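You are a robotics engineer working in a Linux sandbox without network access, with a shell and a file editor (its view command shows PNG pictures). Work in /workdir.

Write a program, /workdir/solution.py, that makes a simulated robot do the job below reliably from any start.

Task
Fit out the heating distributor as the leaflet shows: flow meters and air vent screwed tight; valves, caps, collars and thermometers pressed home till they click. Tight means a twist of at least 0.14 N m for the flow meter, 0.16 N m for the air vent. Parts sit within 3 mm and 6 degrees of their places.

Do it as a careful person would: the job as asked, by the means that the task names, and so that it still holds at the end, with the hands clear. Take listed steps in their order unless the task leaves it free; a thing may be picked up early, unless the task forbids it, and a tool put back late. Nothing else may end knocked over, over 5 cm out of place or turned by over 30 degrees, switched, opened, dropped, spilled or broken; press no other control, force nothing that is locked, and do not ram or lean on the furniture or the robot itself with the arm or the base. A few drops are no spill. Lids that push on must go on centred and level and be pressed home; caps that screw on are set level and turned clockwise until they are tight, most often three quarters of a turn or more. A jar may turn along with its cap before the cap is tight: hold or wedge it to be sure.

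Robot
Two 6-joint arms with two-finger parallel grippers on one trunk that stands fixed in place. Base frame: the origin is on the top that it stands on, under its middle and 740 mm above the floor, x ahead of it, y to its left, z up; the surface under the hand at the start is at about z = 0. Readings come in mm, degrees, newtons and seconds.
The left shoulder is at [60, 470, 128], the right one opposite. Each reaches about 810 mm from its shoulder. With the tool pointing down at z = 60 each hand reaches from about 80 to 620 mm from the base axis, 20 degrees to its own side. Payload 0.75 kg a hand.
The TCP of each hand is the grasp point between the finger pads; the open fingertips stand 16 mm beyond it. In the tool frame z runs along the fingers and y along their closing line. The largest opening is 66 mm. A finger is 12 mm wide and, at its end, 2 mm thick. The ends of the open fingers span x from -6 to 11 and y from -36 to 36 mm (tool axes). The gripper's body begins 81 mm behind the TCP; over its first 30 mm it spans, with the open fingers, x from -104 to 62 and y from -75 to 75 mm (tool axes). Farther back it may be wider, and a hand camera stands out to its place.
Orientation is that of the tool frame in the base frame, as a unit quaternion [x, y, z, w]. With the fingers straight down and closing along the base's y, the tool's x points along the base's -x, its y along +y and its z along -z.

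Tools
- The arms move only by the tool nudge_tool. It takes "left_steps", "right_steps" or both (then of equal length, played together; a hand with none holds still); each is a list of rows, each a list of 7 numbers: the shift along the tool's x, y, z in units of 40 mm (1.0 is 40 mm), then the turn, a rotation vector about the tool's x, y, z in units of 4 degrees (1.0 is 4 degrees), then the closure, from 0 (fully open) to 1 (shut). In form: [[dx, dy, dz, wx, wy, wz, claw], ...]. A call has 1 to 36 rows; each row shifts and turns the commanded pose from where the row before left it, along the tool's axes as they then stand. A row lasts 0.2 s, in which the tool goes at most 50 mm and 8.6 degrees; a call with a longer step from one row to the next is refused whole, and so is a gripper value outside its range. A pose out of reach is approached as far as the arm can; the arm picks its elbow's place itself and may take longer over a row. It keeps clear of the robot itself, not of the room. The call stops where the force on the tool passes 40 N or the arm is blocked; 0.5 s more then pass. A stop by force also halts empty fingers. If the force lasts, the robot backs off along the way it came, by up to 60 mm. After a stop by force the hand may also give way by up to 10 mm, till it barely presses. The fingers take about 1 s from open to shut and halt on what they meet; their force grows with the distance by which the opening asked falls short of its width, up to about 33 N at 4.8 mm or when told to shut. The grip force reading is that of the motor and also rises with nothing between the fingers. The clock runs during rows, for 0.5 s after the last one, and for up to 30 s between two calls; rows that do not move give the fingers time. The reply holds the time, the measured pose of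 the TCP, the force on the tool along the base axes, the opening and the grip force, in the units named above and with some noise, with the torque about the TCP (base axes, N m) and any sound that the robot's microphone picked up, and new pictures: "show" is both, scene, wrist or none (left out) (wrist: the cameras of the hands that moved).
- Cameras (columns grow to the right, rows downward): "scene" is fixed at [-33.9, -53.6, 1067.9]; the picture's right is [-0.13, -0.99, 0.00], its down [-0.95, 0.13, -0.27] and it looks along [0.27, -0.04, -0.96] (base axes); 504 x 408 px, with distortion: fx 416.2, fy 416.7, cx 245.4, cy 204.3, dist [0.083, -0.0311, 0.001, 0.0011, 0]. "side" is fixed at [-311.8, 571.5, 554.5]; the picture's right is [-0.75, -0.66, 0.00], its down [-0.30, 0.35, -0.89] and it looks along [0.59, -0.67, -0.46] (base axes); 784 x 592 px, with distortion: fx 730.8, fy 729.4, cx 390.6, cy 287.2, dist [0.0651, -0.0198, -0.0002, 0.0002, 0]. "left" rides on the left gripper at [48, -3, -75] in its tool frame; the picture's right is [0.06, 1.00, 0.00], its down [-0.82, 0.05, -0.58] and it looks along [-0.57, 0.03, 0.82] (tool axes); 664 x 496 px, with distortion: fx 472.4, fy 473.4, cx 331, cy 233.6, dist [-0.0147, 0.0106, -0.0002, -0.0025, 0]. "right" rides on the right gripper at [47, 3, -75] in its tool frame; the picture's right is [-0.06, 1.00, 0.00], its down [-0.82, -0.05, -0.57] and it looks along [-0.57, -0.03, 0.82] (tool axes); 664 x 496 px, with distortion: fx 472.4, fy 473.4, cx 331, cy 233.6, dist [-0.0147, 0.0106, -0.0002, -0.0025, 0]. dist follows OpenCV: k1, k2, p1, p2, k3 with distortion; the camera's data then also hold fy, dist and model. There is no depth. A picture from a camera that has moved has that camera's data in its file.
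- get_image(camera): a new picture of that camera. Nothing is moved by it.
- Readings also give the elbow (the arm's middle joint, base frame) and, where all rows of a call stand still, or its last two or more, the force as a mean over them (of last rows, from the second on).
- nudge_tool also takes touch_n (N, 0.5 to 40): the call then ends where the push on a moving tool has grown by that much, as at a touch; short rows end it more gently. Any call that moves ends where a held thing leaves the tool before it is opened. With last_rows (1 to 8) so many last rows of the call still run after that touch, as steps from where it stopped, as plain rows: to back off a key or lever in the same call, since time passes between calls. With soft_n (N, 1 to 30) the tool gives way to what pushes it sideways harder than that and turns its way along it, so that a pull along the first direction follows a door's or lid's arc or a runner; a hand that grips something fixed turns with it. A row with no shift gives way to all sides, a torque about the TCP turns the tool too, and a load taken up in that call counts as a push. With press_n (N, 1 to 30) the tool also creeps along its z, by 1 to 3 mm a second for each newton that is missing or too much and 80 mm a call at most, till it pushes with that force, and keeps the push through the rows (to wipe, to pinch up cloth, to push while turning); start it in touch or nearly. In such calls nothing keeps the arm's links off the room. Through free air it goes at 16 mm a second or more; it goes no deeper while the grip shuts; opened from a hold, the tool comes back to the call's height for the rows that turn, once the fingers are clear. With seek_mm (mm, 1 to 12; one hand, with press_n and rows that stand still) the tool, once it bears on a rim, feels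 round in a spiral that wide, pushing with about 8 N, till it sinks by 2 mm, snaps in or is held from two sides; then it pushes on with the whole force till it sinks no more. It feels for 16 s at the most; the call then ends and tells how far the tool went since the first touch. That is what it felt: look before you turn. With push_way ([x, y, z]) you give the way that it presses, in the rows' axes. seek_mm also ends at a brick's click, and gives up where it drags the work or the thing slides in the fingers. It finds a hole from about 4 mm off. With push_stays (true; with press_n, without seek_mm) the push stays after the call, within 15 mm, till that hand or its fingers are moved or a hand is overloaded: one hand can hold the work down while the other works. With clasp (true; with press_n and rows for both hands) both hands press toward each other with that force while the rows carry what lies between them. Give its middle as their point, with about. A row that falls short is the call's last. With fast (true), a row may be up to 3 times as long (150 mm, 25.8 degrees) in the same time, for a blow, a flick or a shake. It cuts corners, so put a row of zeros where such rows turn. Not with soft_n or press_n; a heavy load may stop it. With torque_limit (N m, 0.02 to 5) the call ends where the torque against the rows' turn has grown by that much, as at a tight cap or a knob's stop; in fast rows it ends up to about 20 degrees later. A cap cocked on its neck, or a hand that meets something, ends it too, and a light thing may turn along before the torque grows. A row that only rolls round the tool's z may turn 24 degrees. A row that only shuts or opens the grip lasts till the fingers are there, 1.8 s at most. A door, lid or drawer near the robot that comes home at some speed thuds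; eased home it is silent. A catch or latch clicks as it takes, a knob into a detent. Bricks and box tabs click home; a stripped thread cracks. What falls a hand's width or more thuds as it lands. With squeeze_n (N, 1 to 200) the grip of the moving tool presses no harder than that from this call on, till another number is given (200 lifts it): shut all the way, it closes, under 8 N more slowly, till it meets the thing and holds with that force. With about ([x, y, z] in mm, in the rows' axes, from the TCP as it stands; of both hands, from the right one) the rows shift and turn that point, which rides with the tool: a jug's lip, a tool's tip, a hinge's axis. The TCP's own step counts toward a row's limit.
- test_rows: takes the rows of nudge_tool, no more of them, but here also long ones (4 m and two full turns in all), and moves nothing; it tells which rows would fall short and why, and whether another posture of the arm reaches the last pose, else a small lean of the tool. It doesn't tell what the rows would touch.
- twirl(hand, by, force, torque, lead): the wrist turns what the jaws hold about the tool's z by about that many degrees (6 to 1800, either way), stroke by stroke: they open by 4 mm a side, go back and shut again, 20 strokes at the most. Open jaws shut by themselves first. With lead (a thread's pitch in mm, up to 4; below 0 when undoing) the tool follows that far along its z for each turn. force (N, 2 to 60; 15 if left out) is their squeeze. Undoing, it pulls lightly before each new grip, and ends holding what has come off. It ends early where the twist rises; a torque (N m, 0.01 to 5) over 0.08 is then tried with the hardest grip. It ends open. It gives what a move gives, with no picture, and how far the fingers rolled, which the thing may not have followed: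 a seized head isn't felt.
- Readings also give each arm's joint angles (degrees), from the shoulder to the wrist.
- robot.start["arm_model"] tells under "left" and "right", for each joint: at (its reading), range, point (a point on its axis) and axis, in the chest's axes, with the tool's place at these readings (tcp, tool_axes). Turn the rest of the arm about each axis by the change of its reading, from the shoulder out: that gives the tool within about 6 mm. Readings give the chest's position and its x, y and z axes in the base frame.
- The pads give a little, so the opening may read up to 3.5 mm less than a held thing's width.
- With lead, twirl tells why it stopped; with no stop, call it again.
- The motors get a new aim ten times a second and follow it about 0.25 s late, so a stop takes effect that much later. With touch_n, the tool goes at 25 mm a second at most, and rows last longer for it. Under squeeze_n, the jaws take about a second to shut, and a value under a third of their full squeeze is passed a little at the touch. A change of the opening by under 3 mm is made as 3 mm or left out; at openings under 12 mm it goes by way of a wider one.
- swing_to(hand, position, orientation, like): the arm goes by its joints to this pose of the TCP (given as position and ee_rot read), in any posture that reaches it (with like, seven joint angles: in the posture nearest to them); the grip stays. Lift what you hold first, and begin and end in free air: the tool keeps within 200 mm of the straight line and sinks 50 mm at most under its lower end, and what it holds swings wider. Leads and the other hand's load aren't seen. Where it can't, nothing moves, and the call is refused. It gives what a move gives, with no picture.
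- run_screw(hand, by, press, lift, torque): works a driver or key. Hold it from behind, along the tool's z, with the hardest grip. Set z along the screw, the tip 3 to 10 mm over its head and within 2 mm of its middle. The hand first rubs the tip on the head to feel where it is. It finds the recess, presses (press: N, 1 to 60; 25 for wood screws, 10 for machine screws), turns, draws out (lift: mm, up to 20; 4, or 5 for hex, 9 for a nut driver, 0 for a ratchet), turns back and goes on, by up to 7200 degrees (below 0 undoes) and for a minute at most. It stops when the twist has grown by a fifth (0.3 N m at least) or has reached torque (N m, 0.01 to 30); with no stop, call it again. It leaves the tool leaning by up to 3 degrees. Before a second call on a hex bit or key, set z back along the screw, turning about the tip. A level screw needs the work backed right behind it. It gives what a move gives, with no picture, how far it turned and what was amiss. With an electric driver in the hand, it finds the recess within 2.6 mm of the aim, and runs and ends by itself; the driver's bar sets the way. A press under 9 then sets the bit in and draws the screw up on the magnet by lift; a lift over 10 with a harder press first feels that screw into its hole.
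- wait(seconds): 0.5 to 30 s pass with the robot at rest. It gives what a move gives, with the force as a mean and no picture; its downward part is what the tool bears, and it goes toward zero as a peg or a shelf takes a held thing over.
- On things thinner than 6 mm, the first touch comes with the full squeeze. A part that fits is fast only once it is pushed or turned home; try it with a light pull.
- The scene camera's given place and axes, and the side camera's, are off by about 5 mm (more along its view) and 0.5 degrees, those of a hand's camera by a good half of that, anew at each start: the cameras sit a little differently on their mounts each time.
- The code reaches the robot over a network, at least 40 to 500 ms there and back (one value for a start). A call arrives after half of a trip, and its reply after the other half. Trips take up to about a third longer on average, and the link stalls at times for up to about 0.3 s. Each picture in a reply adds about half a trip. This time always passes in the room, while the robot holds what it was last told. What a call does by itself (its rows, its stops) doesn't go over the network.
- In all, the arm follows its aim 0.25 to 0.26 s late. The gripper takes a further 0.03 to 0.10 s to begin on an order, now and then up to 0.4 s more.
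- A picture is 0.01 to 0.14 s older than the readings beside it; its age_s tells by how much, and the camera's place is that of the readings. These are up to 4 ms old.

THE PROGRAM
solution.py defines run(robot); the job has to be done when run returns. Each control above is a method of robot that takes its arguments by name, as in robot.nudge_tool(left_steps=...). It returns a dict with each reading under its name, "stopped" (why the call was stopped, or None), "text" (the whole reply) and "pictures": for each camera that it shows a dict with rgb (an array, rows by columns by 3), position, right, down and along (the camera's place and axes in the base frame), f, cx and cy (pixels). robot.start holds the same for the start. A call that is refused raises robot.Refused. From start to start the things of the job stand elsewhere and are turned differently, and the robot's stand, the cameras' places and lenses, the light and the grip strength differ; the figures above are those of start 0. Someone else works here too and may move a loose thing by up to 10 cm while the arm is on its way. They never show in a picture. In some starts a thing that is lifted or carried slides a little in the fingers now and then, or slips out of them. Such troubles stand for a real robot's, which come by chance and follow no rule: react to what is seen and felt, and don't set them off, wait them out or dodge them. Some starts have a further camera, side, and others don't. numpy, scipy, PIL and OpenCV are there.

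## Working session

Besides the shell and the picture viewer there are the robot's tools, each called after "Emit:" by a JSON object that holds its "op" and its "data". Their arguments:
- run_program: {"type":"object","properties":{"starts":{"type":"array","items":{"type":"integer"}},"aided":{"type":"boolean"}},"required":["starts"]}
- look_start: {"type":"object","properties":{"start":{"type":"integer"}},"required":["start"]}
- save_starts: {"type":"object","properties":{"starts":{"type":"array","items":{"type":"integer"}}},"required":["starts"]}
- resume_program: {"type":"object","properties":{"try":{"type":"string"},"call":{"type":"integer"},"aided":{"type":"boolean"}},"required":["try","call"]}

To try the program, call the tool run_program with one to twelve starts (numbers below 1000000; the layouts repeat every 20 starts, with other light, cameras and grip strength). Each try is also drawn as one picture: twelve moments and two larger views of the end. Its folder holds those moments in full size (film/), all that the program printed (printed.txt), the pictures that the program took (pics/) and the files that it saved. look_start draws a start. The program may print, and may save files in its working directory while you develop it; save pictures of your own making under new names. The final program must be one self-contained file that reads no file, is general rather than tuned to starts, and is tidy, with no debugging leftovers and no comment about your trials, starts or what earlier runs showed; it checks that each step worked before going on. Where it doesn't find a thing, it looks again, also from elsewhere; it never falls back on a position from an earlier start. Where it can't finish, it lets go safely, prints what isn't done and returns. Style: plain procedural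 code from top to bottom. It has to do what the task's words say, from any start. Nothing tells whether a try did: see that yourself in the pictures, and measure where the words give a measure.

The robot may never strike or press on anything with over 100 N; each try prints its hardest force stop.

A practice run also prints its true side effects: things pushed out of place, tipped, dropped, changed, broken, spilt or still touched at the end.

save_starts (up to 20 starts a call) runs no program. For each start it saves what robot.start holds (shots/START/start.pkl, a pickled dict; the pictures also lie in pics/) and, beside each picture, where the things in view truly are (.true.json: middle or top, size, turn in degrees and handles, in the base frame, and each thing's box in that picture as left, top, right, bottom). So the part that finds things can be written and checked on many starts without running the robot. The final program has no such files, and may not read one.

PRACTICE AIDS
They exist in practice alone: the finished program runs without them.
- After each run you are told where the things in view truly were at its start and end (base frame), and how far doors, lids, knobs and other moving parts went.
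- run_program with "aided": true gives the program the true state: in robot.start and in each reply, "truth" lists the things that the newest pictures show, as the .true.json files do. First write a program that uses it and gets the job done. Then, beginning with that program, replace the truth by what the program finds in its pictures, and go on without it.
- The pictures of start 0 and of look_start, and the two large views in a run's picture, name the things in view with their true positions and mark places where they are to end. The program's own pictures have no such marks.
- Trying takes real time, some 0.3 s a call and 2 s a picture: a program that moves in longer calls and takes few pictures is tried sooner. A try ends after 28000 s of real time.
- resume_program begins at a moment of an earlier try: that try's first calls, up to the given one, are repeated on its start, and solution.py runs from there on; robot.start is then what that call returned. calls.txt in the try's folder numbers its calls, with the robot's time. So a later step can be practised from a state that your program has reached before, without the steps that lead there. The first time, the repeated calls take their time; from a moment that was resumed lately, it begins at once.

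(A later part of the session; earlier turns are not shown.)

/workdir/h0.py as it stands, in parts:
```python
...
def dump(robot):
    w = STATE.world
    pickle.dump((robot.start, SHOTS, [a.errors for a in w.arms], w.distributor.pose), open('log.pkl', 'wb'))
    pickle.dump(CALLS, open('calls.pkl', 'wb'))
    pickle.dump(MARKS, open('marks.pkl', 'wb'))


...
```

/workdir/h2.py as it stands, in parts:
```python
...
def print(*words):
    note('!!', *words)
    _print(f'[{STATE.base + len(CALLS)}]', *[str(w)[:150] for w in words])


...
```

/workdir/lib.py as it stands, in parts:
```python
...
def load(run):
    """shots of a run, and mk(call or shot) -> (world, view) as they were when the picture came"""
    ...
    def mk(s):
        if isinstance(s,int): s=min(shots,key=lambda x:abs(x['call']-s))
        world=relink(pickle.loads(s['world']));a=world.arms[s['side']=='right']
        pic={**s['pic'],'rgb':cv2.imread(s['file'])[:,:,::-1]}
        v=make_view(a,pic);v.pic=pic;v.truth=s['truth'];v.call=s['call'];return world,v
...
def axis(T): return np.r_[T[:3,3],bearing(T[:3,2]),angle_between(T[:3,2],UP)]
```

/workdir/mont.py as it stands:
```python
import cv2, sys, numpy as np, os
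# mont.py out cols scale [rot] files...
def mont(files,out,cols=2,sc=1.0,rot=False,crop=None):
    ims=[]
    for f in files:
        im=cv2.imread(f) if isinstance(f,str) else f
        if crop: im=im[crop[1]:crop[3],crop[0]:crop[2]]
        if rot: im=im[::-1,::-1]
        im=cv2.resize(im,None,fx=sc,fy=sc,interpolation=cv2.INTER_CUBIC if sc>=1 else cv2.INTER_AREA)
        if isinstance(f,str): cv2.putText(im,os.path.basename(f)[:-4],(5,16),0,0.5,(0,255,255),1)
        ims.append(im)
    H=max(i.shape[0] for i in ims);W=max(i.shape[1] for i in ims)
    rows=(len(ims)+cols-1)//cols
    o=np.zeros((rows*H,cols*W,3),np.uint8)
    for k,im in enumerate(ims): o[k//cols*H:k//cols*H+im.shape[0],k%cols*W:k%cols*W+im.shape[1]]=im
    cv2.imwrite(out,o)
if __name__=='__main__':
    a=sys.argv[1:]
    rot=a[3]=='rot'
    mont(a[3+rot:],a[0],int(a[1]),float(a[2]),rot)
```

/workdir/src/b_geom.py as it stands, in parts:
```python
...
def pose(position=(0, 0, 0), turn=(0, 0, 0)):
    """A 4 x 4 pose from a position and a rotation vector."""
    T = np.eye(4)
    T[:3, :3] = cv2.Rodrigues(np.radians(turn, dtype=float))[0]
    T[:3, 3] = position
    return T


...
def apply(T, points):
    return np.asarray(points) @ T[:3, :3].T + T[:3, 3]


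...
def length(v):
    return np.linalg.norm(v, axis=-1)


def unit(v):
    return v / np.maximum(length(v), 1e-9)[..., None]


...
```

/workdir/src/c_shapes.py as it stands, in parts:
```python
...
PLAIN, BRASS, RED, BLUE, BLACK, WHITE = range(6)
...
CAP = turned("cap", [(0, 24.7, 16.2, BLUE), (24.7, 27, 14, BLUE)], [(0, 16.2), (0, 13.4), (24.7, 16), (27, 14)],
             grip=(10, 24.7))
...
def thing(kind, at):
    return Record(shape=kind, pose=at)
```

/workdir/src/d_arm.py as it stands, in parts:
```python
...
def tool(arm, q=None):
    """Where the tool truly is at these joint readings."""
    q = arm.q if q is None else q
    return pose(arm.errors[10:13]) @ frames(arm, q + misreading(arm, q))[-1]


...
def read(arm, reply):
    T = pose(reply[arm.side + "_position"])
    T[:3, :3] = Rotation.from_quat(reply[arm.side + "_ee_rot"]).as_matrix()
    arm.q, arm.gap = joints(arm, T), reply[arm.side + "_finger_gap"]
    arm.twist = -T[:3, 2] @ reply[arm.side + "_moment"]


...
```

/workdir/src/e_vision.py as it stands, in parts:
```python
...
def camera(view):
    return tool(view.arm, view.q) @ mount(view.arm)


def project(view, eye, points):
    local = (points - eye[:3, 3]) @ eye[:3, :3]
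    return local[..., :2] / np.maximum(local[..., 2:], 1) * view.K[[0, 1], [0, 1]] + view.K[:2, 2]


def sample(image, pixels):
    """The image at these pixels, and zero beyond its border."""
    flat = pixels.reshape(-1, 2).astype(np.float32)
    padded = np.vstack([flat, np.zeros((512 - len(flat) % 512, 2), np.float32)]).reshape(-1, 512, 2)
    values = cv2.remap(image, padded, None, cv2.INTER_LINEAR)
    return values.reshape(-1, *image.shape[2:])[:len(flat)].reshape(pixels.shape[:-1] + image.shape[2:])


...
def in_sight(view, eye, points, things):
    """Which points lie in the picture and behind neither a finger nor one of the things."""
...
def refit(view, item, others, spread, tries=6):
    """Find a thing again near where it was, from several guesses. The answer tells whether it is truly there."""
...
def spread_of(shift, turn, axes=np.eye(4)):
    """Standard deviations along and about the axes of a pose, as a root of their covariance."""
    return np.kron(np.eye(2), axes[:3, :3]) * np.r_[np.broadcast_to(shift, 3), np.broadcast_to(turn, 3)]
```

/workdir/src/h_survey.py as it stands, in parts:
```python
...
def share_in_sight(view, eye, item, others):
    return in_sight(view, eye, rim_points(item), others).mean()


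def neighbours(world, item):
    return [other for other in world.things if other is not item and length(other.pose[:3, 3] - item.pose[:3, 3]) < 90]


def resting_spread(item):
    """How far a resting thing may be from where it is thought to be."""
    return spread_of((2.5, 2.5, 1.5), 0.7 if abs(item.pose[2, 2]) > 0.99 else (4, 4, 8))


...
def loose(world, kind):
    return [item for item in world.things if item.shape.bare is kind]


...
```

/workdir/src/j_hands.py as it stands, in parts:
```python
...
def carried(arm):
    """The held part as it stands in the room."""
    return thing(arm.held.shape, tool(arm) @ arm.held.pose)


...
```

View /workdir/v/b159.png

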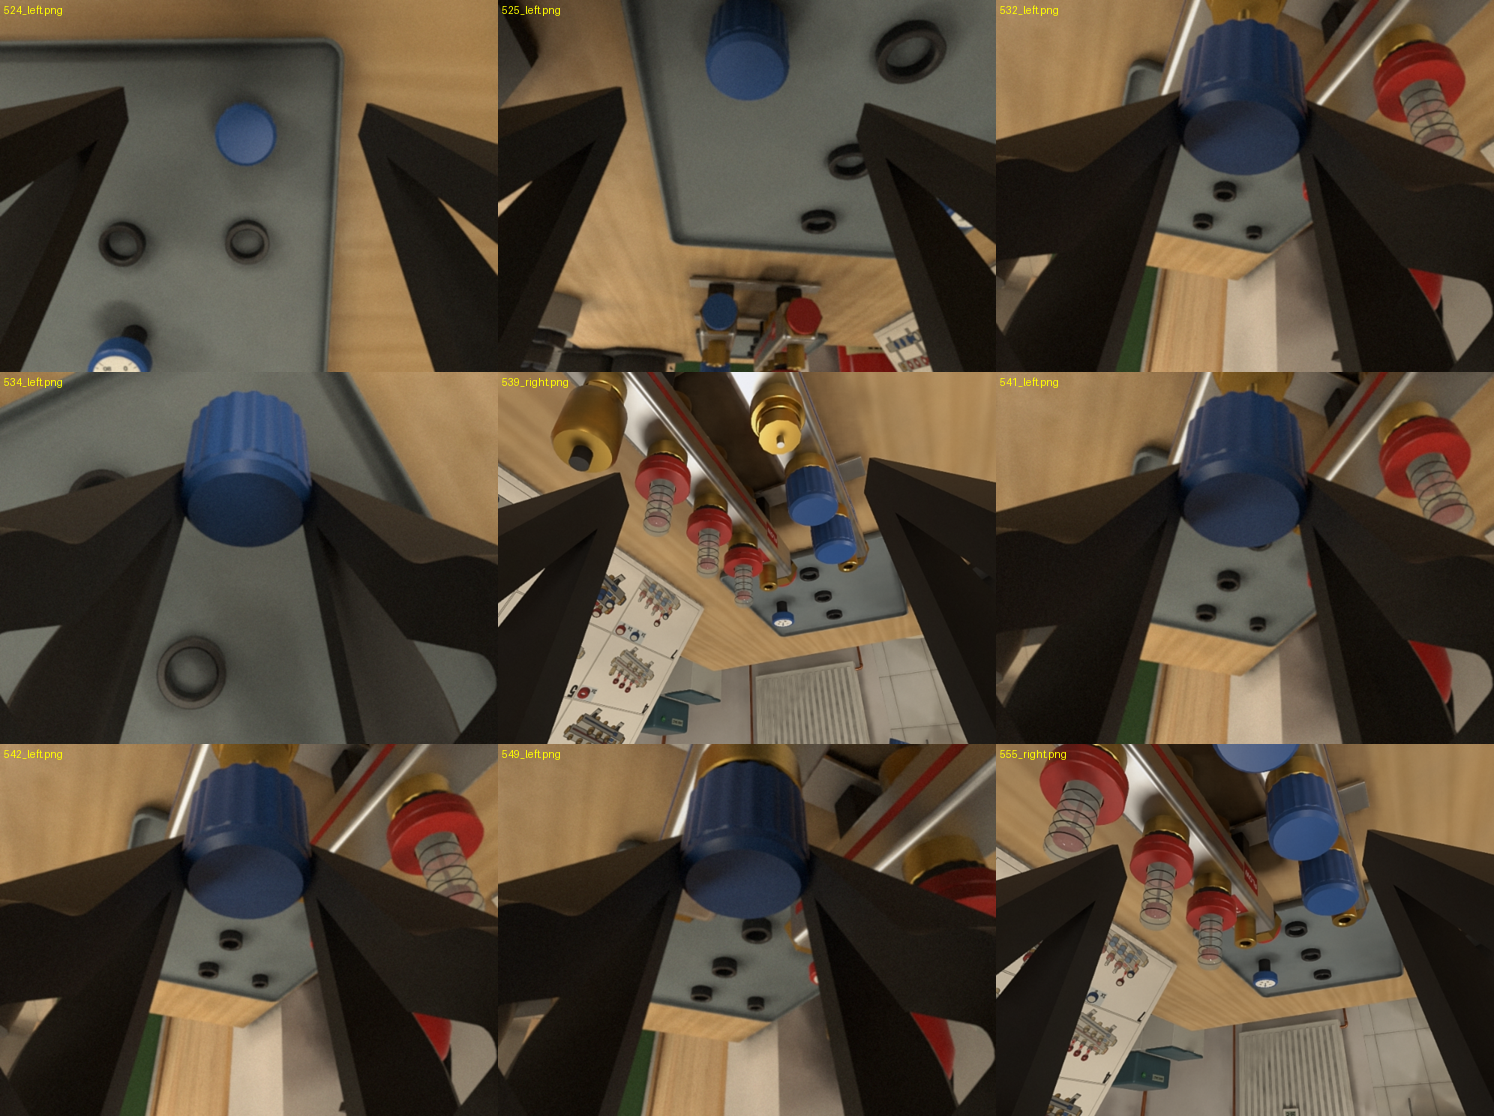

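```bash
cd /workdir; cat lib.py; ls runs/*/log.pkl | wc -l; ls -d runs/0[23]*/ | sed 's/runs.//;s/_start/:/' | tr '\n' ' '; nproc; grep -h "refit cap" runs/0[23]*/trace.txt | wc -l; grep -H -B1 "sight_held" runs/0[23]*/trace.txt | grep "refit cap" | awk '{for(i=1;i<=NF;i++) if($i=="q"){t=$(i-1)}; sub("]","",t); if ($(NF-4)!="" && $0 ~ /true/) {d=t-$NF; if (d<0) d=-d; if (d>90) print}}' | cut -c1-200
```

```text
# dev: loads the production sources into this namespace
import glob,pickle,json,time,sys
for _f in sorted(glob.glob('/workdir/src/[a-y]_*.py')): exec(compile(open(_f).read(),_f,'exec'))
from mont import mont
np.set_printoptions(suppress=True,linewidth=220,precision=2,formatter={'float':lambda x:f'{x:6.2f}'})
def bgr(pic):
    K=np.array([[pic["f"],0,pic["cx"]],[0,pic.get("fy",pic["f"]),pic["cy"]],[0,0,1]])
    return cv2.undistort(np.ascontiguousarray(pic['rgb'][:,:,::-1]),K,np.array(pic['dist'],float))
def view_bgr(v): return bgr(v.pic)
def draw(v,things,others=[],sc=1,im=None,col=(0,255,0)):
    if im is None: im=cv2.resize(view_bgr(v),None,fx=sc,fy=sc,interpolation=cv2.INTER_CUBIC)
    eye=camera(v)
    if things:
        for u in project(v,eye,np.vstack([visible_edges(v,eye,t,others+[o for o in things if o is not t])[0] for t in things])): cv2.circle(im,tuple((((u+.5)*sc-.5)*16).astype(int)),12,col,-1,cv2.LINE_AA,4)
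    return im
def colour_bgr(v):
    return np.clip(100+np.moveaxis(v.colours,0,2)@(np.array([[100]*3,[0,220,255],[0,0,255],[255,0,0],[0,0,0],[255,255,255]])-100),0,255).astype(np.uint8)
def truth(i):
    T={}
    for f in glob.glob(f'/workdir/shots/{i%20}/pics/*.true.json'):
        for t in json.load(open(f))['things']: T[(t['name'],tuple(t['centre']))]=t
    return list(T.values())
def relink(world):
    kinds = [r[0] for r in RESTS] + [r[0].bare for r in RESTS] + [METER_NEST, VENT_NEST, VALVE_NEST, STEM_NEST]
    def same(s):
        return min((k for k in kinds if k.name == s.name and (k.nest is None) == (s.nest is None)), key=lambda k: abs(k.half - s.half) + abs(k.solids[0, 4] - s.solids[0, 4]))
    for t in world.things + [a.held for a in world.arms if a.held]:
        t.shape = same(t.shape)
    fresh = leaflet()
    for new, old in zip(sum(fresh, []), sum(world.steps, [])):
        vars(new).update({k: v for k, v in vars(old).items() if k in ('foot', 'done', 'turned', 'clicks', 'presses')})
    world.steps = fresh
    for a in world.arms: vars(a).setdefault('unreached', []); vars(a).setdefault('failed', False)
    vars(world).setdefault('failed_grips', []); vars(world).setdefault('leeway', 0); vars(world).setdefault('lay_downs', 0); vars(world).setdefault('dead_ends', 0)
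    world.distributor.shape = assembly(world)
    return world
def load(run):
    """shots of a run, and mk(call or shot) -> (world, view) as they were when the picture came"""
    run=glob.glob(f'/workdir/runs/{run}*')[0] if '/' not in run else run
    start,shots=pickle.load(open(run+'/log.pkl','rb'))
    files=sorted(glob.glob(run+'/pics/*.json'),key=lambda f:int(f.split('/')[-1].split('_')[0]))
    files=[(f[:-5]+'.png',json.load(open(f))) for f in files if 'true' not in f];k=0
    for s in shots:
        while length(np.array(files[k][1].get('position',(0,0,0)))-s['pic']['position'])>.06: k+=1
        s['file']=files[k][0];k+=1
    def mk(s):
        if isinstance(s,int): s=min(shots,key=lambda x:abs(x['call']-s))
        world=relink(pickle.loads(s['world']));a=world.arms[s['side']=='right']
        pic={**s['pic'],'rgb':cv2.imread(s['file'])[:,:,::-1]}
        v=make_view(a,pic);v.pic=pic;v.truth=s['truth'];v.call=s['call'];return world,v
    return shots,mk
KINDS={k.name:k for k in(FLOW_METER,AIR_VENT,COLLAR,VALVE,CAP,RED_THERMOMETER,BLUE_THERMOMETER)}
def crop(v,im,pt,sc,w=130,h=130):
    u=(project(v,camera(v),pt)*sc).astype(int);im=cv2.copyMakeBorder(im,*[int(300*sc)]*4,0);u+=int(300*sc)
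    return im[u[1]-int(h*sc):u[1]+int(h*sc),u[0]-int(w*sc):u[0]+int(w*sc)]
def axis(T): return np.r_[T[:3,3],bearing(T[:3,2]),angle_between(T[:3,2],UP)]
100
020:14/ 020:15/ 020:16/ 020:17/ 020:18/ 020:19/ 021:14/ 022:14/ 023:20/ 023:21/ 023:22/ 023:23/ 023:24/ 023:25/ 023:26/ 023:27/ 023:28/ 023:29/ 023:30/ 023:31/ 024:26/ 024:27/ 024:28/ 024:29/ 024:32/ 024:33/ 024:34/ 024:35/ 024:36/ 024:37/ 024:38/ 024:39/ 025:40/ 025:41/ 025:42/ 025:43/ 025:44/ 025:45/ 025:46/ 025:47/ 025:48/ 025:49/ 025:50/ 025:51/ 026:52/ 026:53/ 026:54/ 026:55/ 026:56/ 026:57/ 026:58/ 026:59/ 027:60/ 027:61/ 027:62/ 027:63/ 027:64/ 027:65/ 028:61/ 029:60/ 030:60/ 031:100/ 031:101/ 031:102/ 031:103/ 031:104/ 031:105/ 031:106/ 031:107/ 031:108/ 031:109/ 032:102/ 033:66/ 033:67/ 033:68/ 033:69/ 033:70/ 033:71/ 033:72/ 033:73/ 033:74/ 033:75/ 033:76/ 033:77/ 034:81/ 034:82/ 034:85/ 034:88/ 034:90/ 034:93/ 034:96/ 034:99/ 035:113/ 035:121/ 035:133/ 035:139/ 035:78/ 035:79/ 035:80/ 035:83/ 035:84/ 035:86/ 035:89/ 035:91/ 036:140/ 036:141/ 036:142/ 036:143/ 036:144/ 036:145/ 036:147/ 036:151/ 036:153/ 036:155/ 036:157/ 036:159/ 2
1105
runs/023_start26/trace.txt-[499 1688s]   refit cap [263.5 -110.0 143.8 -69.4 3.0] q 0.45 c 0.76 true valve c [258.0, -109.0, 143.0] 180
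runs/023_start26/trace.txt-[508 1719s]   refit cap [262.6 -110.3 146.3 72.4 0.5] q 0.43 c 0.70 true valve c [258.0, -110.0, 145.0] 177
runs/023_start26/trace.txt-[517 1750s]   refit cap [260.8 -108.6 143.2 -56.5 0.2] q 0.44 c 0.69 true valve c [255.0, -108.0, 142.0] 178
runs/023_start26/trace.txt-[526 1781s]   refit cap [261.5 -109.2 144.1 69.2 0.6] q 0.41 c 0.70 true valve c [256.0, -109.0, 143.0] 177
runs/023_start26/trace.txt-[535 1819s]   refit cap [273.6 166.4 58.7 -31.8 0.2] q 0.45 c 0.60 true valve c [271.0, 167.0, 57.0] 177
runs/023_start26/trace.txt-[554 1922s]   refit cap [261.1 -113.5 141.1 -72.1 4.0] q 0.43 c 0.68 true valve c [254.0, -109.0, 145.0] 180
runs/023_start26/trace.txt-[563 1953s]   refit cap [261.2 -108.0 143.2 -61.7 0.9] q 0.39 c 0.72 true valve c [256.0, -107.0, 142.0] 178
runs/023_start26/trace.txt-[572 1984s]   refit cap [260.1 -109.8 147.2 -61.8 4.9] q 0.39 c 0.69 true valve c [255.0, -109.0, 147.0] 178
runs/023_start26/trace.txt-[581 2015s]   refit cap [263.0 -107.1 147.4 -73.4 2.1] q 0.42 c 0.60 true valve c [258.0, -106.0, 146.0] 179
runs/023_start26/trace.txt-[591 2055s]   refit cap [281.9 158.1 54.6 60.6 1.7] q 0.47 c 0.68 true valve c [282.0, 163.0, 57.0] 177
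runs/023_start26/trace.txt-[610 2152s]   refit cap [260.9 -110.1 144.8 -36.8 1.6] q 0.40 c 0.80 true valve c [256.0, -110.0, 144.0] 179
runs/023_start26/trace.txt-[619 2183s]   refit cap [261.3 -109.2 147.1 33.0 0.5] q 0.41 c 0.79 true valve c [256.0, -109.0, 146.0] 178
runs/023_start26/trace.txt-[628 2214s]   refit cap [261.0 -108.7 144.1 3.9 0.3] q 0.40 c 0.76 true valve c [256.0, -108.0, 143.0] 178
runs/023_start26/trace.txt-[637 2245s]   refit cap [263.2 -110.5 145.7 45.4 0.5] q 0.42 c 0.71 true valve c [258.0, -110.0, 145.0] 177
runs/023_start26/trace.txt-[646 2283s]   refit cap [268.7 177.8 60.3 -1.8 2.1] q 0.42 c 0.96 true valve c [264.0, 176.0, 59.0] 179
runs/023_start26/trace.txt-[665 2371s]   refit cap [262.1 -109.2 144.2 -61.4 2.6] q 0.42 c 0.76 true valve c [257.0, -108.0, 144.0] 180
runs/023_start26/trace.txt-[674 2402s]   refit cap [260.7 -109.7 146.8 39.1 0.5] q 0.44 c 0.70 true valve c [255.0, -109.0, 146.0] 178
runs/023_start26/trace.txt-[683 2433s]   refit cap [261.7 -108.2 144.8 -76.1 2.1] q 0.42 c 0.74 true valve c [256.0, -107.0, 144.0] 180
runs/023_start26/trace.txt-[692 2465s]   refit cap [262.5 -109.4 144.7 -59.4 2.0] q 0.43 c 0.75 true valve c [257.0, -109.0, 144.0] 180
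runs/023_start26/trace.txt-[701 2503s]   refit cap [280.9 193.2 58.7 -112.2 1.5] q 0.48 c 0.73 true valve c [279.0, 195.0, 59.0] 178
runs/023_start26/trace.txt-[720 2594s]   refit cap [263.1 -109.4 146.4 -63.1 2.4] q 0.45 c 0.77 true valve c [258.0, -108.0, 146.0] 180
runs/023_start26/trace.txt-[729 2625s]   refit cap [262.6 -109.3 144.6 -30.9 0.3] q 0.46 c 0.61 true valve c [257.0, -108.0, 144.0] 177
runs/023_start26/trace.txt-[738 2654s]   refit cap [259.8 -110.9 143.1 -84.1 0.5] q 0.42 c 0.55 true valve c [254.0, -110.0, 142.0] 177
runs/023_start26/trace.txt-[747 2685s]   refit cap [260.7 -109.0 147.5 -100.6 0.2] q 0.45 c 0.48 true valve c [255.0, -108.0, 146.0] 177
runs/023_start26/trace.txt-[757 2728s]   refit cap [352.9 301.6 59.8 84.7 2.0] q 0.43 c 0.81 true valve c [351.0, 303.0, 58.0] 176
runs/023_start26/trace.txt-[776 2824s]   refit cap [263.4 -112.0 147.1 -61.1 2.4] q 0.40 c 0.70 true valve c [258.0, -111.0, 146.0] 179
runs/023_start26/trace.txt-[785 2855s]   refit cap [261.7 -110.0 145.6 -62.0 1.5] q 0.41 c 0.67 true valve c [256.0, -109.0, 145.0] 179
runs/023_start26/trace.txt-[794 2886s]   refit cap [261.8 -109.5 143.0 -11.6 0.4] q 0.44 c 0.61 true valve c [256.0, -109.0, 142.0] 177
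runs/023_start26/trace.txt-[803 2917s]   refit cap [261.8 -110.5 144.6 -54.9 2.4] q 0.43 c 0.58 true valve c [256.0, -110.0, 144.0] 179
runs/023_start26/trace.txt-[813 2959s]   refit cap [367.9 302.5 59.7 -60.1 1.7] q 0.41 c 0.83 true valve c [366.0, 302.0, 57.0] 176
runs/023_start26/trace.txt-[833 3052s]   refit cap [263.7 -110.1 143.7 -83.3 2.8] q 0.46 c 0.76 true valve c [258.0, -109.0, 143.0] 180
runs/023_start26/trace.txt-[842 3083s]   refit cap [263.1 -108.6 147.4 67.4 0.2] q 0.44 c 0.69 true valve c [258.0, -108.0, 146.0] 177
runs/023_start26/trace.txt-[851 3115s]   refit cap [260.6 -110.2 146.7 37.7 0.5] q 0.43 c 0.72 true valve c [255.0, -110.0, 146.0] 177
runs/023_start26/trace.txt-[860 3146s]   refit cap [262.7 -110.7 144.3 -2.0 0.4] q 0.43 c 0.70 true valve c [257.0, -110.0, 143.0] 178
runs/023_start26/trace.txt-[869 3184s]   refit cap [269.3 178.2 52.9 19.5 0.5] q 0.46 c 0.69 true valve c [267.0, 178.0, 52.0] 177
runs/023_start26/trace.txt-[888 3270s]   refit cap [264.1 -109.2 143.8 -53.2 2.2] q 0.39 c 0.75 true valve c [259.0, -108.0, 143.0] 180
runs/023_start26/trace.txt-[897 3301s]   refit cap [262.4 -108.1 143.8 -60.1 1.6] q 0.40 c 0.76 true valve c [257.0, -107.0, 143.0] 179
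runs/023_start26/trace.txt-[906 3332s]   refit cap [261.7 -109.2 145.2 -56.8 4.4] q 0.38 c 0.66 true valve c [257.0, -108.0, 144.0] 179
runs/023_start26/trace.txt-[907 3338s]   refit cap [261.6 -111.0 147.5 0.6 0.7] q 0.41 c 0.62 true valve c [257.0, -110.0, 147.0] 177
runs/023_start26/trace.txt-[916 3369s]   refit cap [263.3 -108.9 143.0 -78.2 0.3] q 0.41 c 0.49 true valve c [258.0, -108.0, 142.0] 177
runs/023_start26/trace.txt-[926 3410s]   refit cap [270.2 160.8 57.4 73.1 2.2] q 0.38 c 0.63 true valve c [269.0, 163.0, 57.0] 179
runs/023_start26/trace.txt-[945 3496s]   refit cap [264.1 -110.8 142.4 -90.9 0.7] q 0.43 c 0.74 true valve c [259.0, -110.0, 142.0] 180
runs/023_start26/trace.txt-[954 3527s]   refit cap [261.0 -109.6 146.8 -24.5 0.3] q 0.43 c 0.74 true valve c [255.0, -109.0, 146.0] 178
runs/023_start26/trace.txt-[963 3558s]   refit cap [261.4 -109.4 147.0 -49.6 0.7] q 0.42 c 0.69 true valve c [256.0, -108.0, 147.0] 180
runs/023_start26/trace.txt-[972 3590s]   refit cap [262.8 -109.6 146.9 -49.2 1.6] q 0.41 c 0.66 true valve c [257.0, -109.0, 146.0] 179
runs/023_start26/trace.txt-[981 3628s]   refit cap [287.3 162.7 58.2 -114.3 3.2] q 0.46 c 0.70 true valve c [286.0, 164.0, 58.0] 179
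runs/023_start26/trace.txt-[1000 3717s]   refit cap [261.5 -110.6 144.5 -66.9 2.5] q 0.39 c 0.80 true valve c [256.0, -110.0, 144.0] 180
runs/023_start26/trace.txt-[1009 3748s]   refit cap [261.4 -109.7 146.3 -42.8 2.3] q 0.41 c 0.76 true valve c [256.0, -108.0, 146.0] 179
runs/023_start26/trace.txt-[1010 3753s]   refit cap [262.1 -110.6 146.3 113.7 1.5] q 0.44 c 0.65 true valve c [257.0, -109.0, 146.0] 177
runs/023_start26/trace.txt-[1019 3784s]   refit cap [260.8 -108.5 146.7 -57.1 4.6] q 0.41 c 0.65 true valve c [256.0, -108.0, 146.0] 179
runs/023_start26/trace.txt-[1020 3790s]   refit cap [261.1 -110.2 143.2 -38.0 0.2] q 0.43 c 0.60 true valve c [256.0, -109.0, 142.0] 177
runs/023_start26/trace.txt-[1029 3821s]   refit cap [264.5 -108.4 144.8 143.1 0.1] q 0.43 c 0.52 true valve c [259.0, -108.0, 144.0] 176
runs/023_start26/trace.txt-[1039 3862s]   refit cap [268.5 179.2 59.3 -92.2 0.5] q 0.44 c 0.54 true valve c [263.0, 177.0, 58.0] 176
runs/023_start28/trace.txt-[553 2147s]   refit cap [261.5 -65.8 157.1 106.9 28.1] q 0.38 c 0.89 true valve c [265.0, -65.0, 155.0] 152
runs/023_start28/trace.txt-[554 2159s]   refit cap [283.6 377.2 58.1 157.4 9.6] q 0.36 c 0.94 true valve c [283.0, 378.0, 55.0] 172
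runs/023_start28/trace.txt-[573 2248s]   refit cap [262.5 -70.3 149.2 -61.1 2.3] q 0.40 c 0.90 true valve c [265.0, -68.0, 148.0] 180
runs/023_start28/trace.txt-[582 2279s]   refit cap [264.9 -68.9 146.6 -72.5 4.9] q 0.44 c 0.90 true valve c [267.0, -66.0, 146.0] 178
runs/023_start28/trace.txt-[583 2284s]   refit cap [263.7 -72.8 143.4 130.9 0.1] q 0.42 c 0.85 true valve c [266.0, -70.0, 142.0] 177
runs/023_start28/trace.txt-[592 2315s]   refit cap [265.7 -70.2 145.8 -110.9 0.6] q 0.44 c 0.85 true valve c [268.0, -68.0, 145.0] 178
runs/023_start28/trace.txt-[601 2346s]   refit cap [263.2 -71.0 144.6 -70.2 1.9] q 0.45 c 0.84 true valve c [265.0, -68.0, 144.0] 179
runs/023_start28/trace.txt-[611 2387s]   refit cap [373.0 371.2 56.9 90.7 0.3] q 0.44 c 0.96 true valve c [371.0, 375.0, 55.0] 177
runs/023_start28/trace.txt-[631 2482s]   refit cap [265.6 -72.1 144.8 -82.9 2.1] q 0.41 c 0.92 true valve c [268.0, -69.0, 144.0] 180
runs/023_start28/trace.txt-[640 2513s]   refit cap [263.3 -69.9 143.6 -152.6 0.8] q 0.42 c 0.90 true valve c [266.0, -67.0, 143.0] 178
runs/023_start28/trace.txt-[649 2544s]   refit cap [262.5 -72.5 146.2 -140.8 0.4] q 0.42 c 0.88 true valve c [265.0, -70.0, 145.0] 178
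runs/023_start28/trace.txt-[658 2575s]   refit cap [264.3 -71.4 146.7 56.2 1.2] q 0.42 c 0.89 true valve c [266.0, -69.0, 146.0] 178
runs/023_start28/trace.txt-[667 2613s]   refit cap [264.1 257.5 61.1 20.1 0.2] q 0.45 c 0.87 true valve c [264.0, 260.0, 60.0] 177
runs/023_start28/trace.txt-[686 2702s]   refit cap [260.1 -72.2 148.5 -78.1 2.0] q 0.42 c 0.91 true valve c [263.0, -70.0, 148.0] 180
runs/023_start28/trace.txt-[695 2733s]   refit cap [261.8 -69.9 147.0 -70.8 2.2] q 0.41 c 0.89 true valve c [264.0, -67.0, 146.0] 180
runs/023_start28/trace.txt-[704 2765s]   refit cap [264.2 -70.2 145.2 -126.3 0.5] q 0.43 c 0.90 true valve c [267.0, -67.0, 145.0] 178
runs/023_start28/trace.txt-[713 2797s]   refit cap [262.8 -70.7 143.5 -75.8 3.2] q 0.38 c 0.86 true valve c [265.0, -67.0, 143.0] 178
runs/023_start28/trace.txt-[714 2802s]   refit cap [265.1 -71.8 146.4 104.6 0.2] q 0.44 c 0.86 true valve c [267.0, -69.0, 145.0] 177
runs/023_start28/trace.txt-[724 2844s]   refit cap [358.4 374.5 57.5 156.3 1.4] q 0.40 c 0.96 true valve c [357.0, 379.0, 56.0] 176
runs/023_start28/trace.txt-[744 2936s]   refit cap [264.1 -71.1 144.5 -60.5 5.2] q 0.40 c 0.95 true valve c [267.0, -69.0, 143.0] 180
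runs/023_start28/trace.txt-[753 2967s]   refit cap [263.7 -69.6 147.4 37.9 0.6] q 0.39 c 0.94 true valve c [266.0, -67.0, 147.0] 178
runs/023_start28/trace.txt-[762 2999s]   refit cap [264.6 -70.5 142.3 -69.5 5.7] q 0.40 c 0.92 true valve c [268.0, -68.0, 141.0] 179
runs/023_start28/trace.txt-[771 3030s]   refit cap [263.0 -69.9 146.5 95.4 0.6] q 0.40 c 0.93 true valve c [266.0, -67.0, 146.0] 177
runs/023_start28/trace.txt-[781 3071s]   refit cap [357.9 371.5 58.2 48.8 0.4] q 0.40 c 0.96 true valve c [356.0, 375.0, 57.0] 177
runs/023_start28/trace.txt-[801 3165s]   refit cap [265.9 -69.4 145.6 -58.9 5.2] q 0.39 c 0.92 true valve c [269.0, -67.0, 144.0] 180
runs/023_start28/trace.txt-[810 3196s]   refit cap [263.1 -70.7 147.9 -47.8 3.3] q 0.40 c 0.89 true valve c [266.0, -68.0, 147.0] 178
runs/023_start28/trace.txt-[819 3227s]   refit cap [263.8 -70.1 148.9 -77.6 4.5] q 0.40 c 0.90 true valve c [266.0, -67.0, 148.0] 178
runs/023_start28/trace.txt-[820 3233s]   refit cap [267.1 -69.9 142.8 118.9 1.7] q 0.41 c 0.87 true valve c [269.0, -67.0, 143.0] 178
runs/023_start28/trace.txt-[829 3264s]   refit cap [261.2 -70.2 144.9 -71.8 4.8] q 0.41 c 0.87 true valve c [263.0, -67.0, 144.0] 178
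runs/023_start28/trace.txt-[838 3303s]   refit cap [265.0 241.3 60.3 -128.4 1.7] q 0.44 c 0.77 true valve c [265.0, 244.0, 59.0] 179
runs/023_start28/trace.txt-[857 3394s]   refit cap [264.7 -70.6 148.0 -67.2 1.7] q 0.43 c 0.91 true valve c [267.0, -68.0, 148.0] 180
runs/023_start28/trace.txt-[866 3426s]   refit cap [263.2 -70.6 149.1 -41.0 0.5] q 0.44 c 0.91 true valve c [265.0, -68.0, 149.0] 178
runs/023_start28/trace.txt-[875 3457s]   refit cap [265.4 -70.0 146.9 -151.6 0.6] q 0.43 c 0.86 true valve c [268.0, -67.0, 146.0] 178
runs/023_start28/trace.txt-[884 3489s]   refit cap [264.5 -71.1 145.9 38.2 0.3] q 0.42 c 0.89 true valve c [267.0, -68.0, 145.0] 178
runs/023_start28/trace.txt-[893 3528s]   refit cap [264.2 285.8 56.1 -137.4 2.2] q 0.40 c 0.94 true valve c [262.0, 285.0, 56.0] 178
runs/023_start28/trace.txt-[922 3682s]   refit cap [264.1 -70.3 149.4 -73.7 2.2] q 0.43 c 0.91 true valve c [267.0, -68.0, 148.0] 180
runs/023_start28/trace.txt-[931 3713s]   refit cap [261.9 -71.1 145.2 112.7 0.1] q 0.40 c 0.89 true valve c [264.0, -68.0, 144.0] 178
runs/023_start28/trace.txt-[940 3745s]   refit cap [264.6 -70.7 145.7 -39.6 0.2] q 0.41 c 0.92 true valve c [267.0, -68.0, 145.0] 178
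runs/023_start28/trace.txt-[949 3777s]   refit cap [263.7 -69.7 144.3 -61.3 0.4] q 0.42 c 0.90 true valve c [266.0, -67.0, 143.0] 178
runs/023_start28/trace.txt-[958 3815s]   refit cap [280.4 254.6 60.5 19.6 3.3] q 0.38 c 0.94 true valve c [279.0, 255.0, 59.0] 178
runs/035_start79/trace.txt-[472 1625s]   refit cap [247.6 -19.7 146.4 74.9 179.2] q 0.49 c 0.91 true valve c [250.0, -19.0, 146.0] 1
```

```bash
cd /workdir; cat > t58.py <<'E'
exec(open('lib.py').read())
part_=int(sys.argv[1]); rows=[]
runs=[r for r in sorted(glob.glob('/workdir/runs/0[23]*')) if glob.glob(r+'/log.pkl') and int(r.split('/')[-1][:3])>=23][part_::2]
keep=right_way_round
def right_way_round(v,c,o): return c.pose
for run in runs:
    try: shots,mk=load(run)
    except Exception as e: print(run,'skip',repr(e)[:50]); continue
    n=0
    for s in shots:
        if s['tag']!='cap' or s['gap']>36 or s['gap']<25: continue
        try: w,v=mk(s)
        except Exception as e: continue
        a=v.arm
        if not a.held or a.held.shape is not CAP: continue
        n+=1
        if n>16: break
        c=carried(a); refit(v,c,[],spread_of((4,.4,4),(1,8,1),tool(a)),5)
        eye=camera(v); ang=np.linspace(0,2*np.pi,36,endpoint=False)
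        facing=unit(eye[:3,3]-c.pose[:3,3])@c.pose[:3,2]
        rings=[apply(c.pose,np.c_[r*np.cos(ang),r*np.sin(ang),np.full(36,np.sign(facing)*CAP.half)]) for r in (14.6,10,12,5)]
        seen=in_sight(v,eye,rings[0],[])&in_sight(v,eye,rings[1],[])
        if abs(facing)<.3 or seen.sum()<24: continue
        L=np.array([sample(v.light,project(v,eye,p)) for p in rings])
        T=[t for t in s['truth'] if 'cap' in t['name'] and length(np.array(t['centre'])-c.pose[:3,3])<14]
        wrong=None if not T else abs(T[0]['tilt']-axis(c.pose)[4])>90
        rows.append(dict(run=run.split('/')[-1],call=s['call'],file=s['file'],facing=facing,L=L,seen=seen,wrong=wrong,q=c.quality,u=project(v,eye,rings[0]).mean(0),z=c.pose[2,3]))
pickle.dump(rows,open(f'v/hollow{part_}.pkl','wb')); print(len(rows))
E
(OMP_NUM_THREADS=1 timeout 560 python t58.py 0 & OMP_NUM_THREADS=1 timeout 560 python t58.py 1; wait) 2>&1 | tail -8
```

```text
202
207
```

```bash
cd /workdir; cat > t59.py <<'E'
import pickle,numpy as np
R=pickle.load(open('v/hollow0.pkl','rb'))+pickle.load(open('v/hollow1.pkl','rb'))
np.set_printoptions(suppress=True,precision=2,linewidth=200)
for r in R:
    L,s=r['L'],r['seen']; d=(L[0]-L[1])[s]
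    r['h']=np.median(d); r['lo']=np.percentile(d,25); r['hi']=np.percentile(d,75)
    r['open']=None if r['wrong'] is None else (r['facing']<0)!=r['wrong']
for name,g in (('closed',[r for r in R if r['open'] is not None and not r['open']]),('open',[r for r in R if r['open']]),('unknown',[r for r in R if r['open'] is None])):
    for lo,hi in ((.3,.42),(.42,1)):
        gg=[r for r in g if lo<=abs(r['facing'])<hi]
        if gg:
            print(name,lo,len(gg))
            for k in ('h','lo','hi'): print('   ',k,np.percentile([r[k] for r in gg],[0,1,5,25,50,75,95,99,100]))
print('closed, highest')
for r in sorted([r for r in R if not r['open']],key=lambda r:-r['h'])[:12]: print(r['run'],r['call'],r['open'],np.array([r['facing'],r['h'],r['lo'],r['hi'],r['z']]))
print('open, lowest')
for r in sorted([r for r in R if r['open']],key=lambda r:r['h'])[:12]: print(r['run'],r['call'],np.array([r['facing'],r['h'],r['lo'],r['hi'],r['z']]))
import cv2
A=sorted([r for r in R if not r['open']],key=lambda r:-r['h'])[:6]+sorted([r for r in R if r['open']],key=lambda r:r['h'])[::4][:6]
ims=[]
for r in A:
    im=cv2.copyMakeBorder(cv2.imread(r['file']),*[200]*4,0);u=(r['u']+200).astype(int);c=im[u[1]-130:u[1]+100,u[0]-115:u[0]+115].copy()
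    c=np.clip(c*1.8,0,255).astype(np.uint8);cv2.putText(c,f"{r['open']} {r['h']:.2f}",(3,15),0,.5,(0,255,255));ims.append(c)
cv2.imwrite('v/hollow.png',np.vstack([np.hstack(ims[:6]),np.hstack(ims[6:12])]))
E
python t59.py
```

```text
closed 0.3 2
    h [-0.43 -0.43 -0.42 -0.37 -0.3  -0.23 -0.18 -0.17 -0.17]
    lo [-0.47 -0.47 -0.47 -0.45 -0.43 -0.42 -0.4  -0.4  -0.4 ]
    hi [-0.25 -0.25 -0.23 -0.13  0.    0.13  0.24  0.26  0.26]
closed 0.42 376
    h [-0.6  -0.55 -0.47 -0.24 -0.13 -0.01  0.13  0.21  0.32]
    lo [-0.89 -0.87 -0.83 -0.72 -0.61 -0.49 -0.35 -0.3  -0.18]
    hi [-0.32 -0.1   0.01  0.15  0.26  0.38  0.47  0.53  0.57]
open 0.42 25
    h [-0.06 -0.02  0.15  0.44  0.51  0.61  0.86  0.91  0.92]
    lo [-0.18 -0.15 -0.01  0.1   0.14  0.18  0.28  0.34  0.35]
    hi [0.   0.14 0.61 0.74 0.78 0.91 1.06 1.17 1.19]
unknown 0.42 6
    h [-0.18 -0.17 -0.15 -0.05  0.01  0.11  0.13  0.13  0.13]
    lo [-0.66 -0.65 -0.62 -0.5  -0.45 -0.44 -0.42 -0.41 -0.41]
    hi [0.02 0.03 0.08 0.26 0.3  0.38 0.46 0.47 0.47]
closed, highest
035_start79 472 False [  0.73   0.32  -0.33   0.57 146.36]
023_start22 473 False [  0.74   0.25  -0.49   0.5  144.01]
025_start40 492 False [  0.71   0.23  -0.45   0.53 142.49]
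025_start45 511 False [  0.77   0.22  -0.35   0.29 147.2 ]
025_start50 497 False [  0.71   0.2   -0.3    0.47 142.57]
035_start79 448 False [  0.78   0.2   -0.3    0.39 145.51]
035_start139 548 False [  0.71   0.2   -0.54   0.5  146.39]
024_start39 428 False [  0.77   0.2   -0.48   0.27 143.79]
024_start28 459 False [  0.76   0.19  -0.47   0.24 148.96]
035_start139 525 False [  0.76   0.18  -0.55   0.45 146.23]
035_start121 456 False [  0.75   0.18  -0.37   0.49 144.68]
024_start36 464 False [  0.74   0.18  -0.45   0.49 143.81]
open, lowest
035_start79 474 [-0.73 -0.06 -0.18  0.   63.68]
023_start26 487 [-0.66  0.08 -0.03  0.58 63.  ]
023_start26 523 [  0.51   0.4    0.1    0.73 121.  ]
023_start26 526 [  0.52   0.41   0.17   0.73 144.11]
023_start28 598 [  0.47   0.43   0.1    0.76 120.99]
023_start26 532 [  0.51   0.44   0.13   0.74 120.96]
023_start26 505 [  0.51   0.44   0.1    0.73 120.83]
023_start26 517 [  0.51   0.44   0.13   0.75 143.17]
023_start26 560 [  0.51   0.48   0.18   0.8  120.71]
023_start28 589 [  0.49   0.49   0.03   0.77 120.72]
023_start26 508 [  0.52   0.49   0.18   0.78 146.34]
023_start26 499 [  0.52   0.49   0.12   0.78 143.77]
```

View /workdir/v/hollow.png

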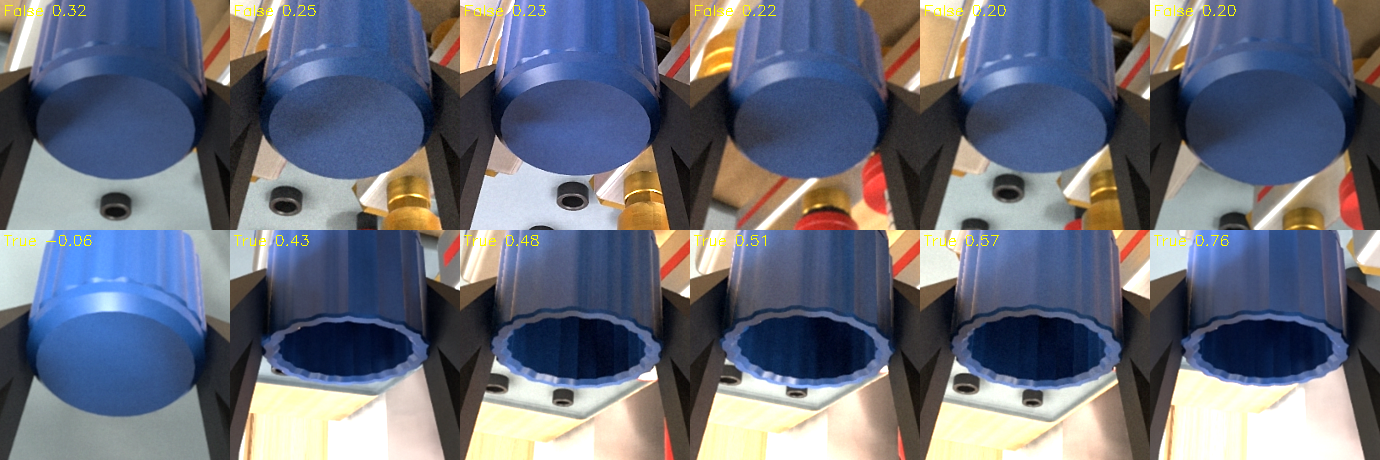

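```bash
cd /workdir; cat > t60.py <<'E'
exec(open('lib.py').read())
part_=int(sys.argv[1]); rows=[]; t0=time.time()
runs=[r for r in sorted(glob.glob('/workdir/runs/0[23]*')) if glob.glob(r+'/log.pkl') and int(r.split('/')[-1][:3])>=23][part_::2]
def right_way_round(v,c,o): return c.pose
def row(run,s,v,at,others,spread,held):
    T=[t for t in s['truth'] if 'cap' in t['name'] and length(np.array(t['centre'])-at[:3,3])<14]
    if not T: return
    for flip in (0,180):
        c=thing(CAP,at@pose(turn=(flip,0,0)))
        if not refit(v,c,others,spread,3): continue
        eye=camera(v); ang=np.linspace(0,2*np.pi,36,endpoint=False)
        facing=unit(eye[:3,3]-c.pose[:3,3])@c.pose[:3,2]
        rings=[apply(c.pose,np.c_[r*np.cos(ang),r*np.sin(ang),np.full(36,np.sign(facing)*CAP.half)]) for r in (14.6,10)]
        seen=in_sight(v,eye,rings[0],others)&in_sight(v,eye,rings[1],others)
        if abs(facing)<.42 or seen.sum()<24: continue
        L=np.array([sample(v.light,project(v,eye,p)) for p in rings]); B=sample(v.colours[BLUE],project(v,eye,rings[0]))
        tt=T[0]['tilt']; wrong=None if 50<tt<130 else abs(tt-axis(c.pose)[4])>90
        rows.append(dict(run=run.split('/')[-1],call=s['call'],file=s['file'],facing=facing,L=L,B=B,seen=seen,wrong=wrong,held=held,tilt=tt,flip=flip,u=project(v,eye,rings[0]).mean(0),d=length(eye[:3,3]-c.pose[:3,3])))
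for run in runs:
    if time.time()-t0>520: break
    shots,mk=load(run); n=0; m=0
    for s in shots:
        if s['tag']!='cap' or not s['truth']: continue
        w,v=mk(s); a=v.arm
        if a.held and a.held.shape is CAP:
            n+=1
            if n<(14 if 'start26' in run or 'start28' in run else 3) or 'start79' in run: row(run,s,v,carried(a).pose,[],spread_of((4,.4,4),(1,8,1),tool(a)),True)
        elif not a.held:
            for c in loose(w,CAP):
                if share_in_sight(v,camera(v),c,[])>.8 and length(camera(v)[:3,3]-c.pose[:3,3])<350:
                    m+=1
                    if m<7 or c.pose[2,2]<.9 and m<30: row(run,s,v,c.pose,neighbours(w,c),resting_spread(c),False)
pickle.dump(rows,open(f'v/hollowb{part_}.pkl','wb')); print(len(rows))
E
(OMP_NUM_THREADS=1 timeout 570 python t60.py 0 & OMP_NUM_THREADS=1 timeout 570 python t60.py 1; wait) 2>&1 | tail -8
```

```text
490
537
```

```bash
cd /workdir; cat > t61.py <<'E'
import pickle,numpy as np,cv2
R=pickle.load(open('v/hollowb0.pkl','rb'))+pickle.load(open('v/hollowb1.pkl','rb'))
np.set_printoptions(suppress=True,precision=2,linewidth=200)
stats={'median':lambda d,b:np.median(d),'q25':lambda d,b:np.percentile(d,25),'q33':lambda d,b:np.percentile(d,33),'mean':lambda d,b:d.mean(),'mid':lambda d,b:np.percentile(d,[25,50]).mean()}
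for r in R:
    d=(r['L'][0]-r['L'][1])[r['seen']]
    for k,f in stats.items(): r[k]=f(d,r['B'][r['seen']])
    r['open']=None if r['wrong'] is None else bool((r['facing']<0)!=r['wrong'])
for k in stats:
    print(k)
    for held in (True,False):
        for op in (False,True,None):
            for bel in (1,-1):
                g=[r[k] for r in R if r['held']==held and r['open'] is op and np.sign(r['facing'])==bel]
                if g and op is not None: print(f'   held {held!s:5} open {op!s:5} believed {"closed" if bel>0 else "open  "} n {len(g):3}',np.percentile(g,[0,2,10,50,90,98,100]))
U=sorted([r for r in R if r['open'] is None and r['facing']>0],key=lambda r:r['mid'])
U=U[::max(1,len(U)//24)][:24]
O=sorted([r for r in R if r['open'] is True],key=lambda r:r['mid'])[:12]
ims=[]
for r in U+[None]*(24-len(U))+O:
    if r is None: ims.append(np.zeros((115,115,3),np.uint8));continue
    h=int(472*24/r['d']);im=cv2.copyMakeBorder(cv2.imread(r['file']),*[300]*4,0);u=(r['u']+300).astype(int);c=cv2.resize(im[u[1]-h:u[1]+h,u[0]-h:u[0]+h],(115,115))
    c=np.clip(c*1.6,0,255).astype(np.uint8);cv2.putText(c,f"{r['median']:.2f} {r['q25']:.2f}",(3,12),0,.42,(0,255,255));ims.append(c)
cv2.imwrite('v/hollow2.png',np.vstack([np.hstack(ims[k:k+12]) for k in (0,12,24)]))
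E
python t61.py
```

```text
median
   held True  open False believed closed n 139 [-0.44 -0.35 -0.26 -0.09  0.11  0.2   0.32]
   held True  open False believed open   n 139 [-0.53 -0.25 -0.08 -0.03  0.03  0.17  0.18]
   held True  open True  believed closed n  17 [0.37 0.38 0.41 0.5  0.8  0.86 0.87]
   held True  open True  believed open   n  16 [0.6  0.71 0.97 1.   1.04 1.05 1.05]
   held False open False believed closed n 356 [-0.52 -0.46 -0.33 -0.06  0.06  0.12  0.19]
   held False open False believed open   n 353 [-0.5  -0.36 -0.25 -0.05  0.01  0.02  0.07]
   held False open True  believed closed n   1 [0.8 0.8 0.8 0.8 0.8 0.8 0.8]
   held False open True  believed open   n   2 [0.02 0.02 0.05 0.16 0.28 0.3  0.31]
q25
   held True  open False believed closed n 139 [-0.87 -0.83 -0.74 -0.55 -0.35 -0.3  -0.17]
   held True  open False believed open   n 139 [-0.81 -0.75 -0.62 -0.37 -0.22 -0.15 -0.1 ]
   held True  open True  believed closed n  17 [0.02 0.02 0.07 0.17 0.31 0.36 0.37]
   held True  open True  believed open   n  16 [0.42 0.53 0.8  0.85 0.91 0.92 0.92]
   held False open False believed closed n 356 [-0.54 -0.51 -0.42 -0.19 -0.12 -0.06 -0.  ]
   held False open False believed open   n 353 [-0.58 -0.47 -0.38 -0.19 -0.12 -0.08 -0.06]
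   held False open True  believed closed n   1 [0.23 0.23 0.23 0.23 0.23 0.23 0.23]
   held False open True  believed open   n   2 [-0.21 -0.2  -0.19 -0.11 -0.04 -0.02 -0.02]
q33
   held True  open False believed closed n 139 [-0.67 -0.63 -0.52 -0.34 -0.13 -0.08 -0.02]
   held True  open False believed open   n 139 [-0.63 -0.53 -0.4  -0.16 -0.06 -0.03  0.06]
   held True  open True  believed closed n  17 [0.1  0.12 0.15 0.29 0.58 0.67 0.71]
   held True  open True  believed open   n  16 [0.47 0.58 0.83 0.88 0.94 0.96 0.96]
   held False open False believed closed n 356 [-0.53 -0.49 -0.39 -0.14 -0.07 -0.01  0.04]
   held False open False believed open   n 353 [-0.55 -0.44 -0.32 -0.13 -0.07 -0.02  0.01]
   held False open True  believed closed n   1 [0.52 0.52 0.52 0.52 0.52 0.52 0.52]
   held False open True  believed open   n   2 [-0.09 -0.09 -0.08 -0.05 -0.02 -0.01 -0.01]
mean
   held True  open False believed closed n 139 [-0.38 -0.36 -0.29 -0.18 -0.05 -0.01  0.05]
   held True  open False believed open   n 139 [-0.42 -0.34 -0.25 -0.17 -0.1  -0.01  0.02]
   held True  open True  believed closed n  17 [0.38 0.39 0.43 0.47 0.67 0.73 0.74]
   held True  open True  believed open   n  16 [0.62 0.72 0.96 1.01 1.02 1.02 1.02]
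   held False open False believed closed n 356 [-0.47 -0.43 -0.32 -0.05  0.04  0.1   0.24]
   held False open False believed open   n 353 [-0.43 -0.34 -0.26 -0.09 -0.04 -0.    0.03]
   held False open True  believed closed n   1 [0.7 0.7 0.7 0.7 0.7 0.7 0.7]
   held False open True  believed open   n   2 [0.01 0.01 0.03 0.1  0.17 0.18 0.19]
mid
   held True  open False believed closed n 139 [-0.62 -0.57 -0.5  -0.33 -0.13 -0.06 -0.  ]
   held True  open False believed open   n 139 [-0.63 -0.48 -0.37 -0.19 -0.09 -0.06 -0.05]
   held True  open True  believed closed n  17 [0.19 0.21 0.26 0.31 0.52 0.56 0.58]
   held True  open True  believed open   n  16 [0.51 0.63 0.9  0.93 0.95 0.96 0.96]
   held False open False believed closed n 356 [-0.53 -0.48 -0.37 -0.12 -0.04  0.    0.08]
   held False open False believed open   n 353 [-0.54 -0.42 -0.31 -0.12 -0.07 -0.03 -0.01]
   held False open True  believed closed n   1 [0.51 0.51 0.51 0.51 0.51 0.51 0.51]
   held False open True  believed open   n   2 [-0.    0.    0.    0.03  0.05  0.05  0.05]
```

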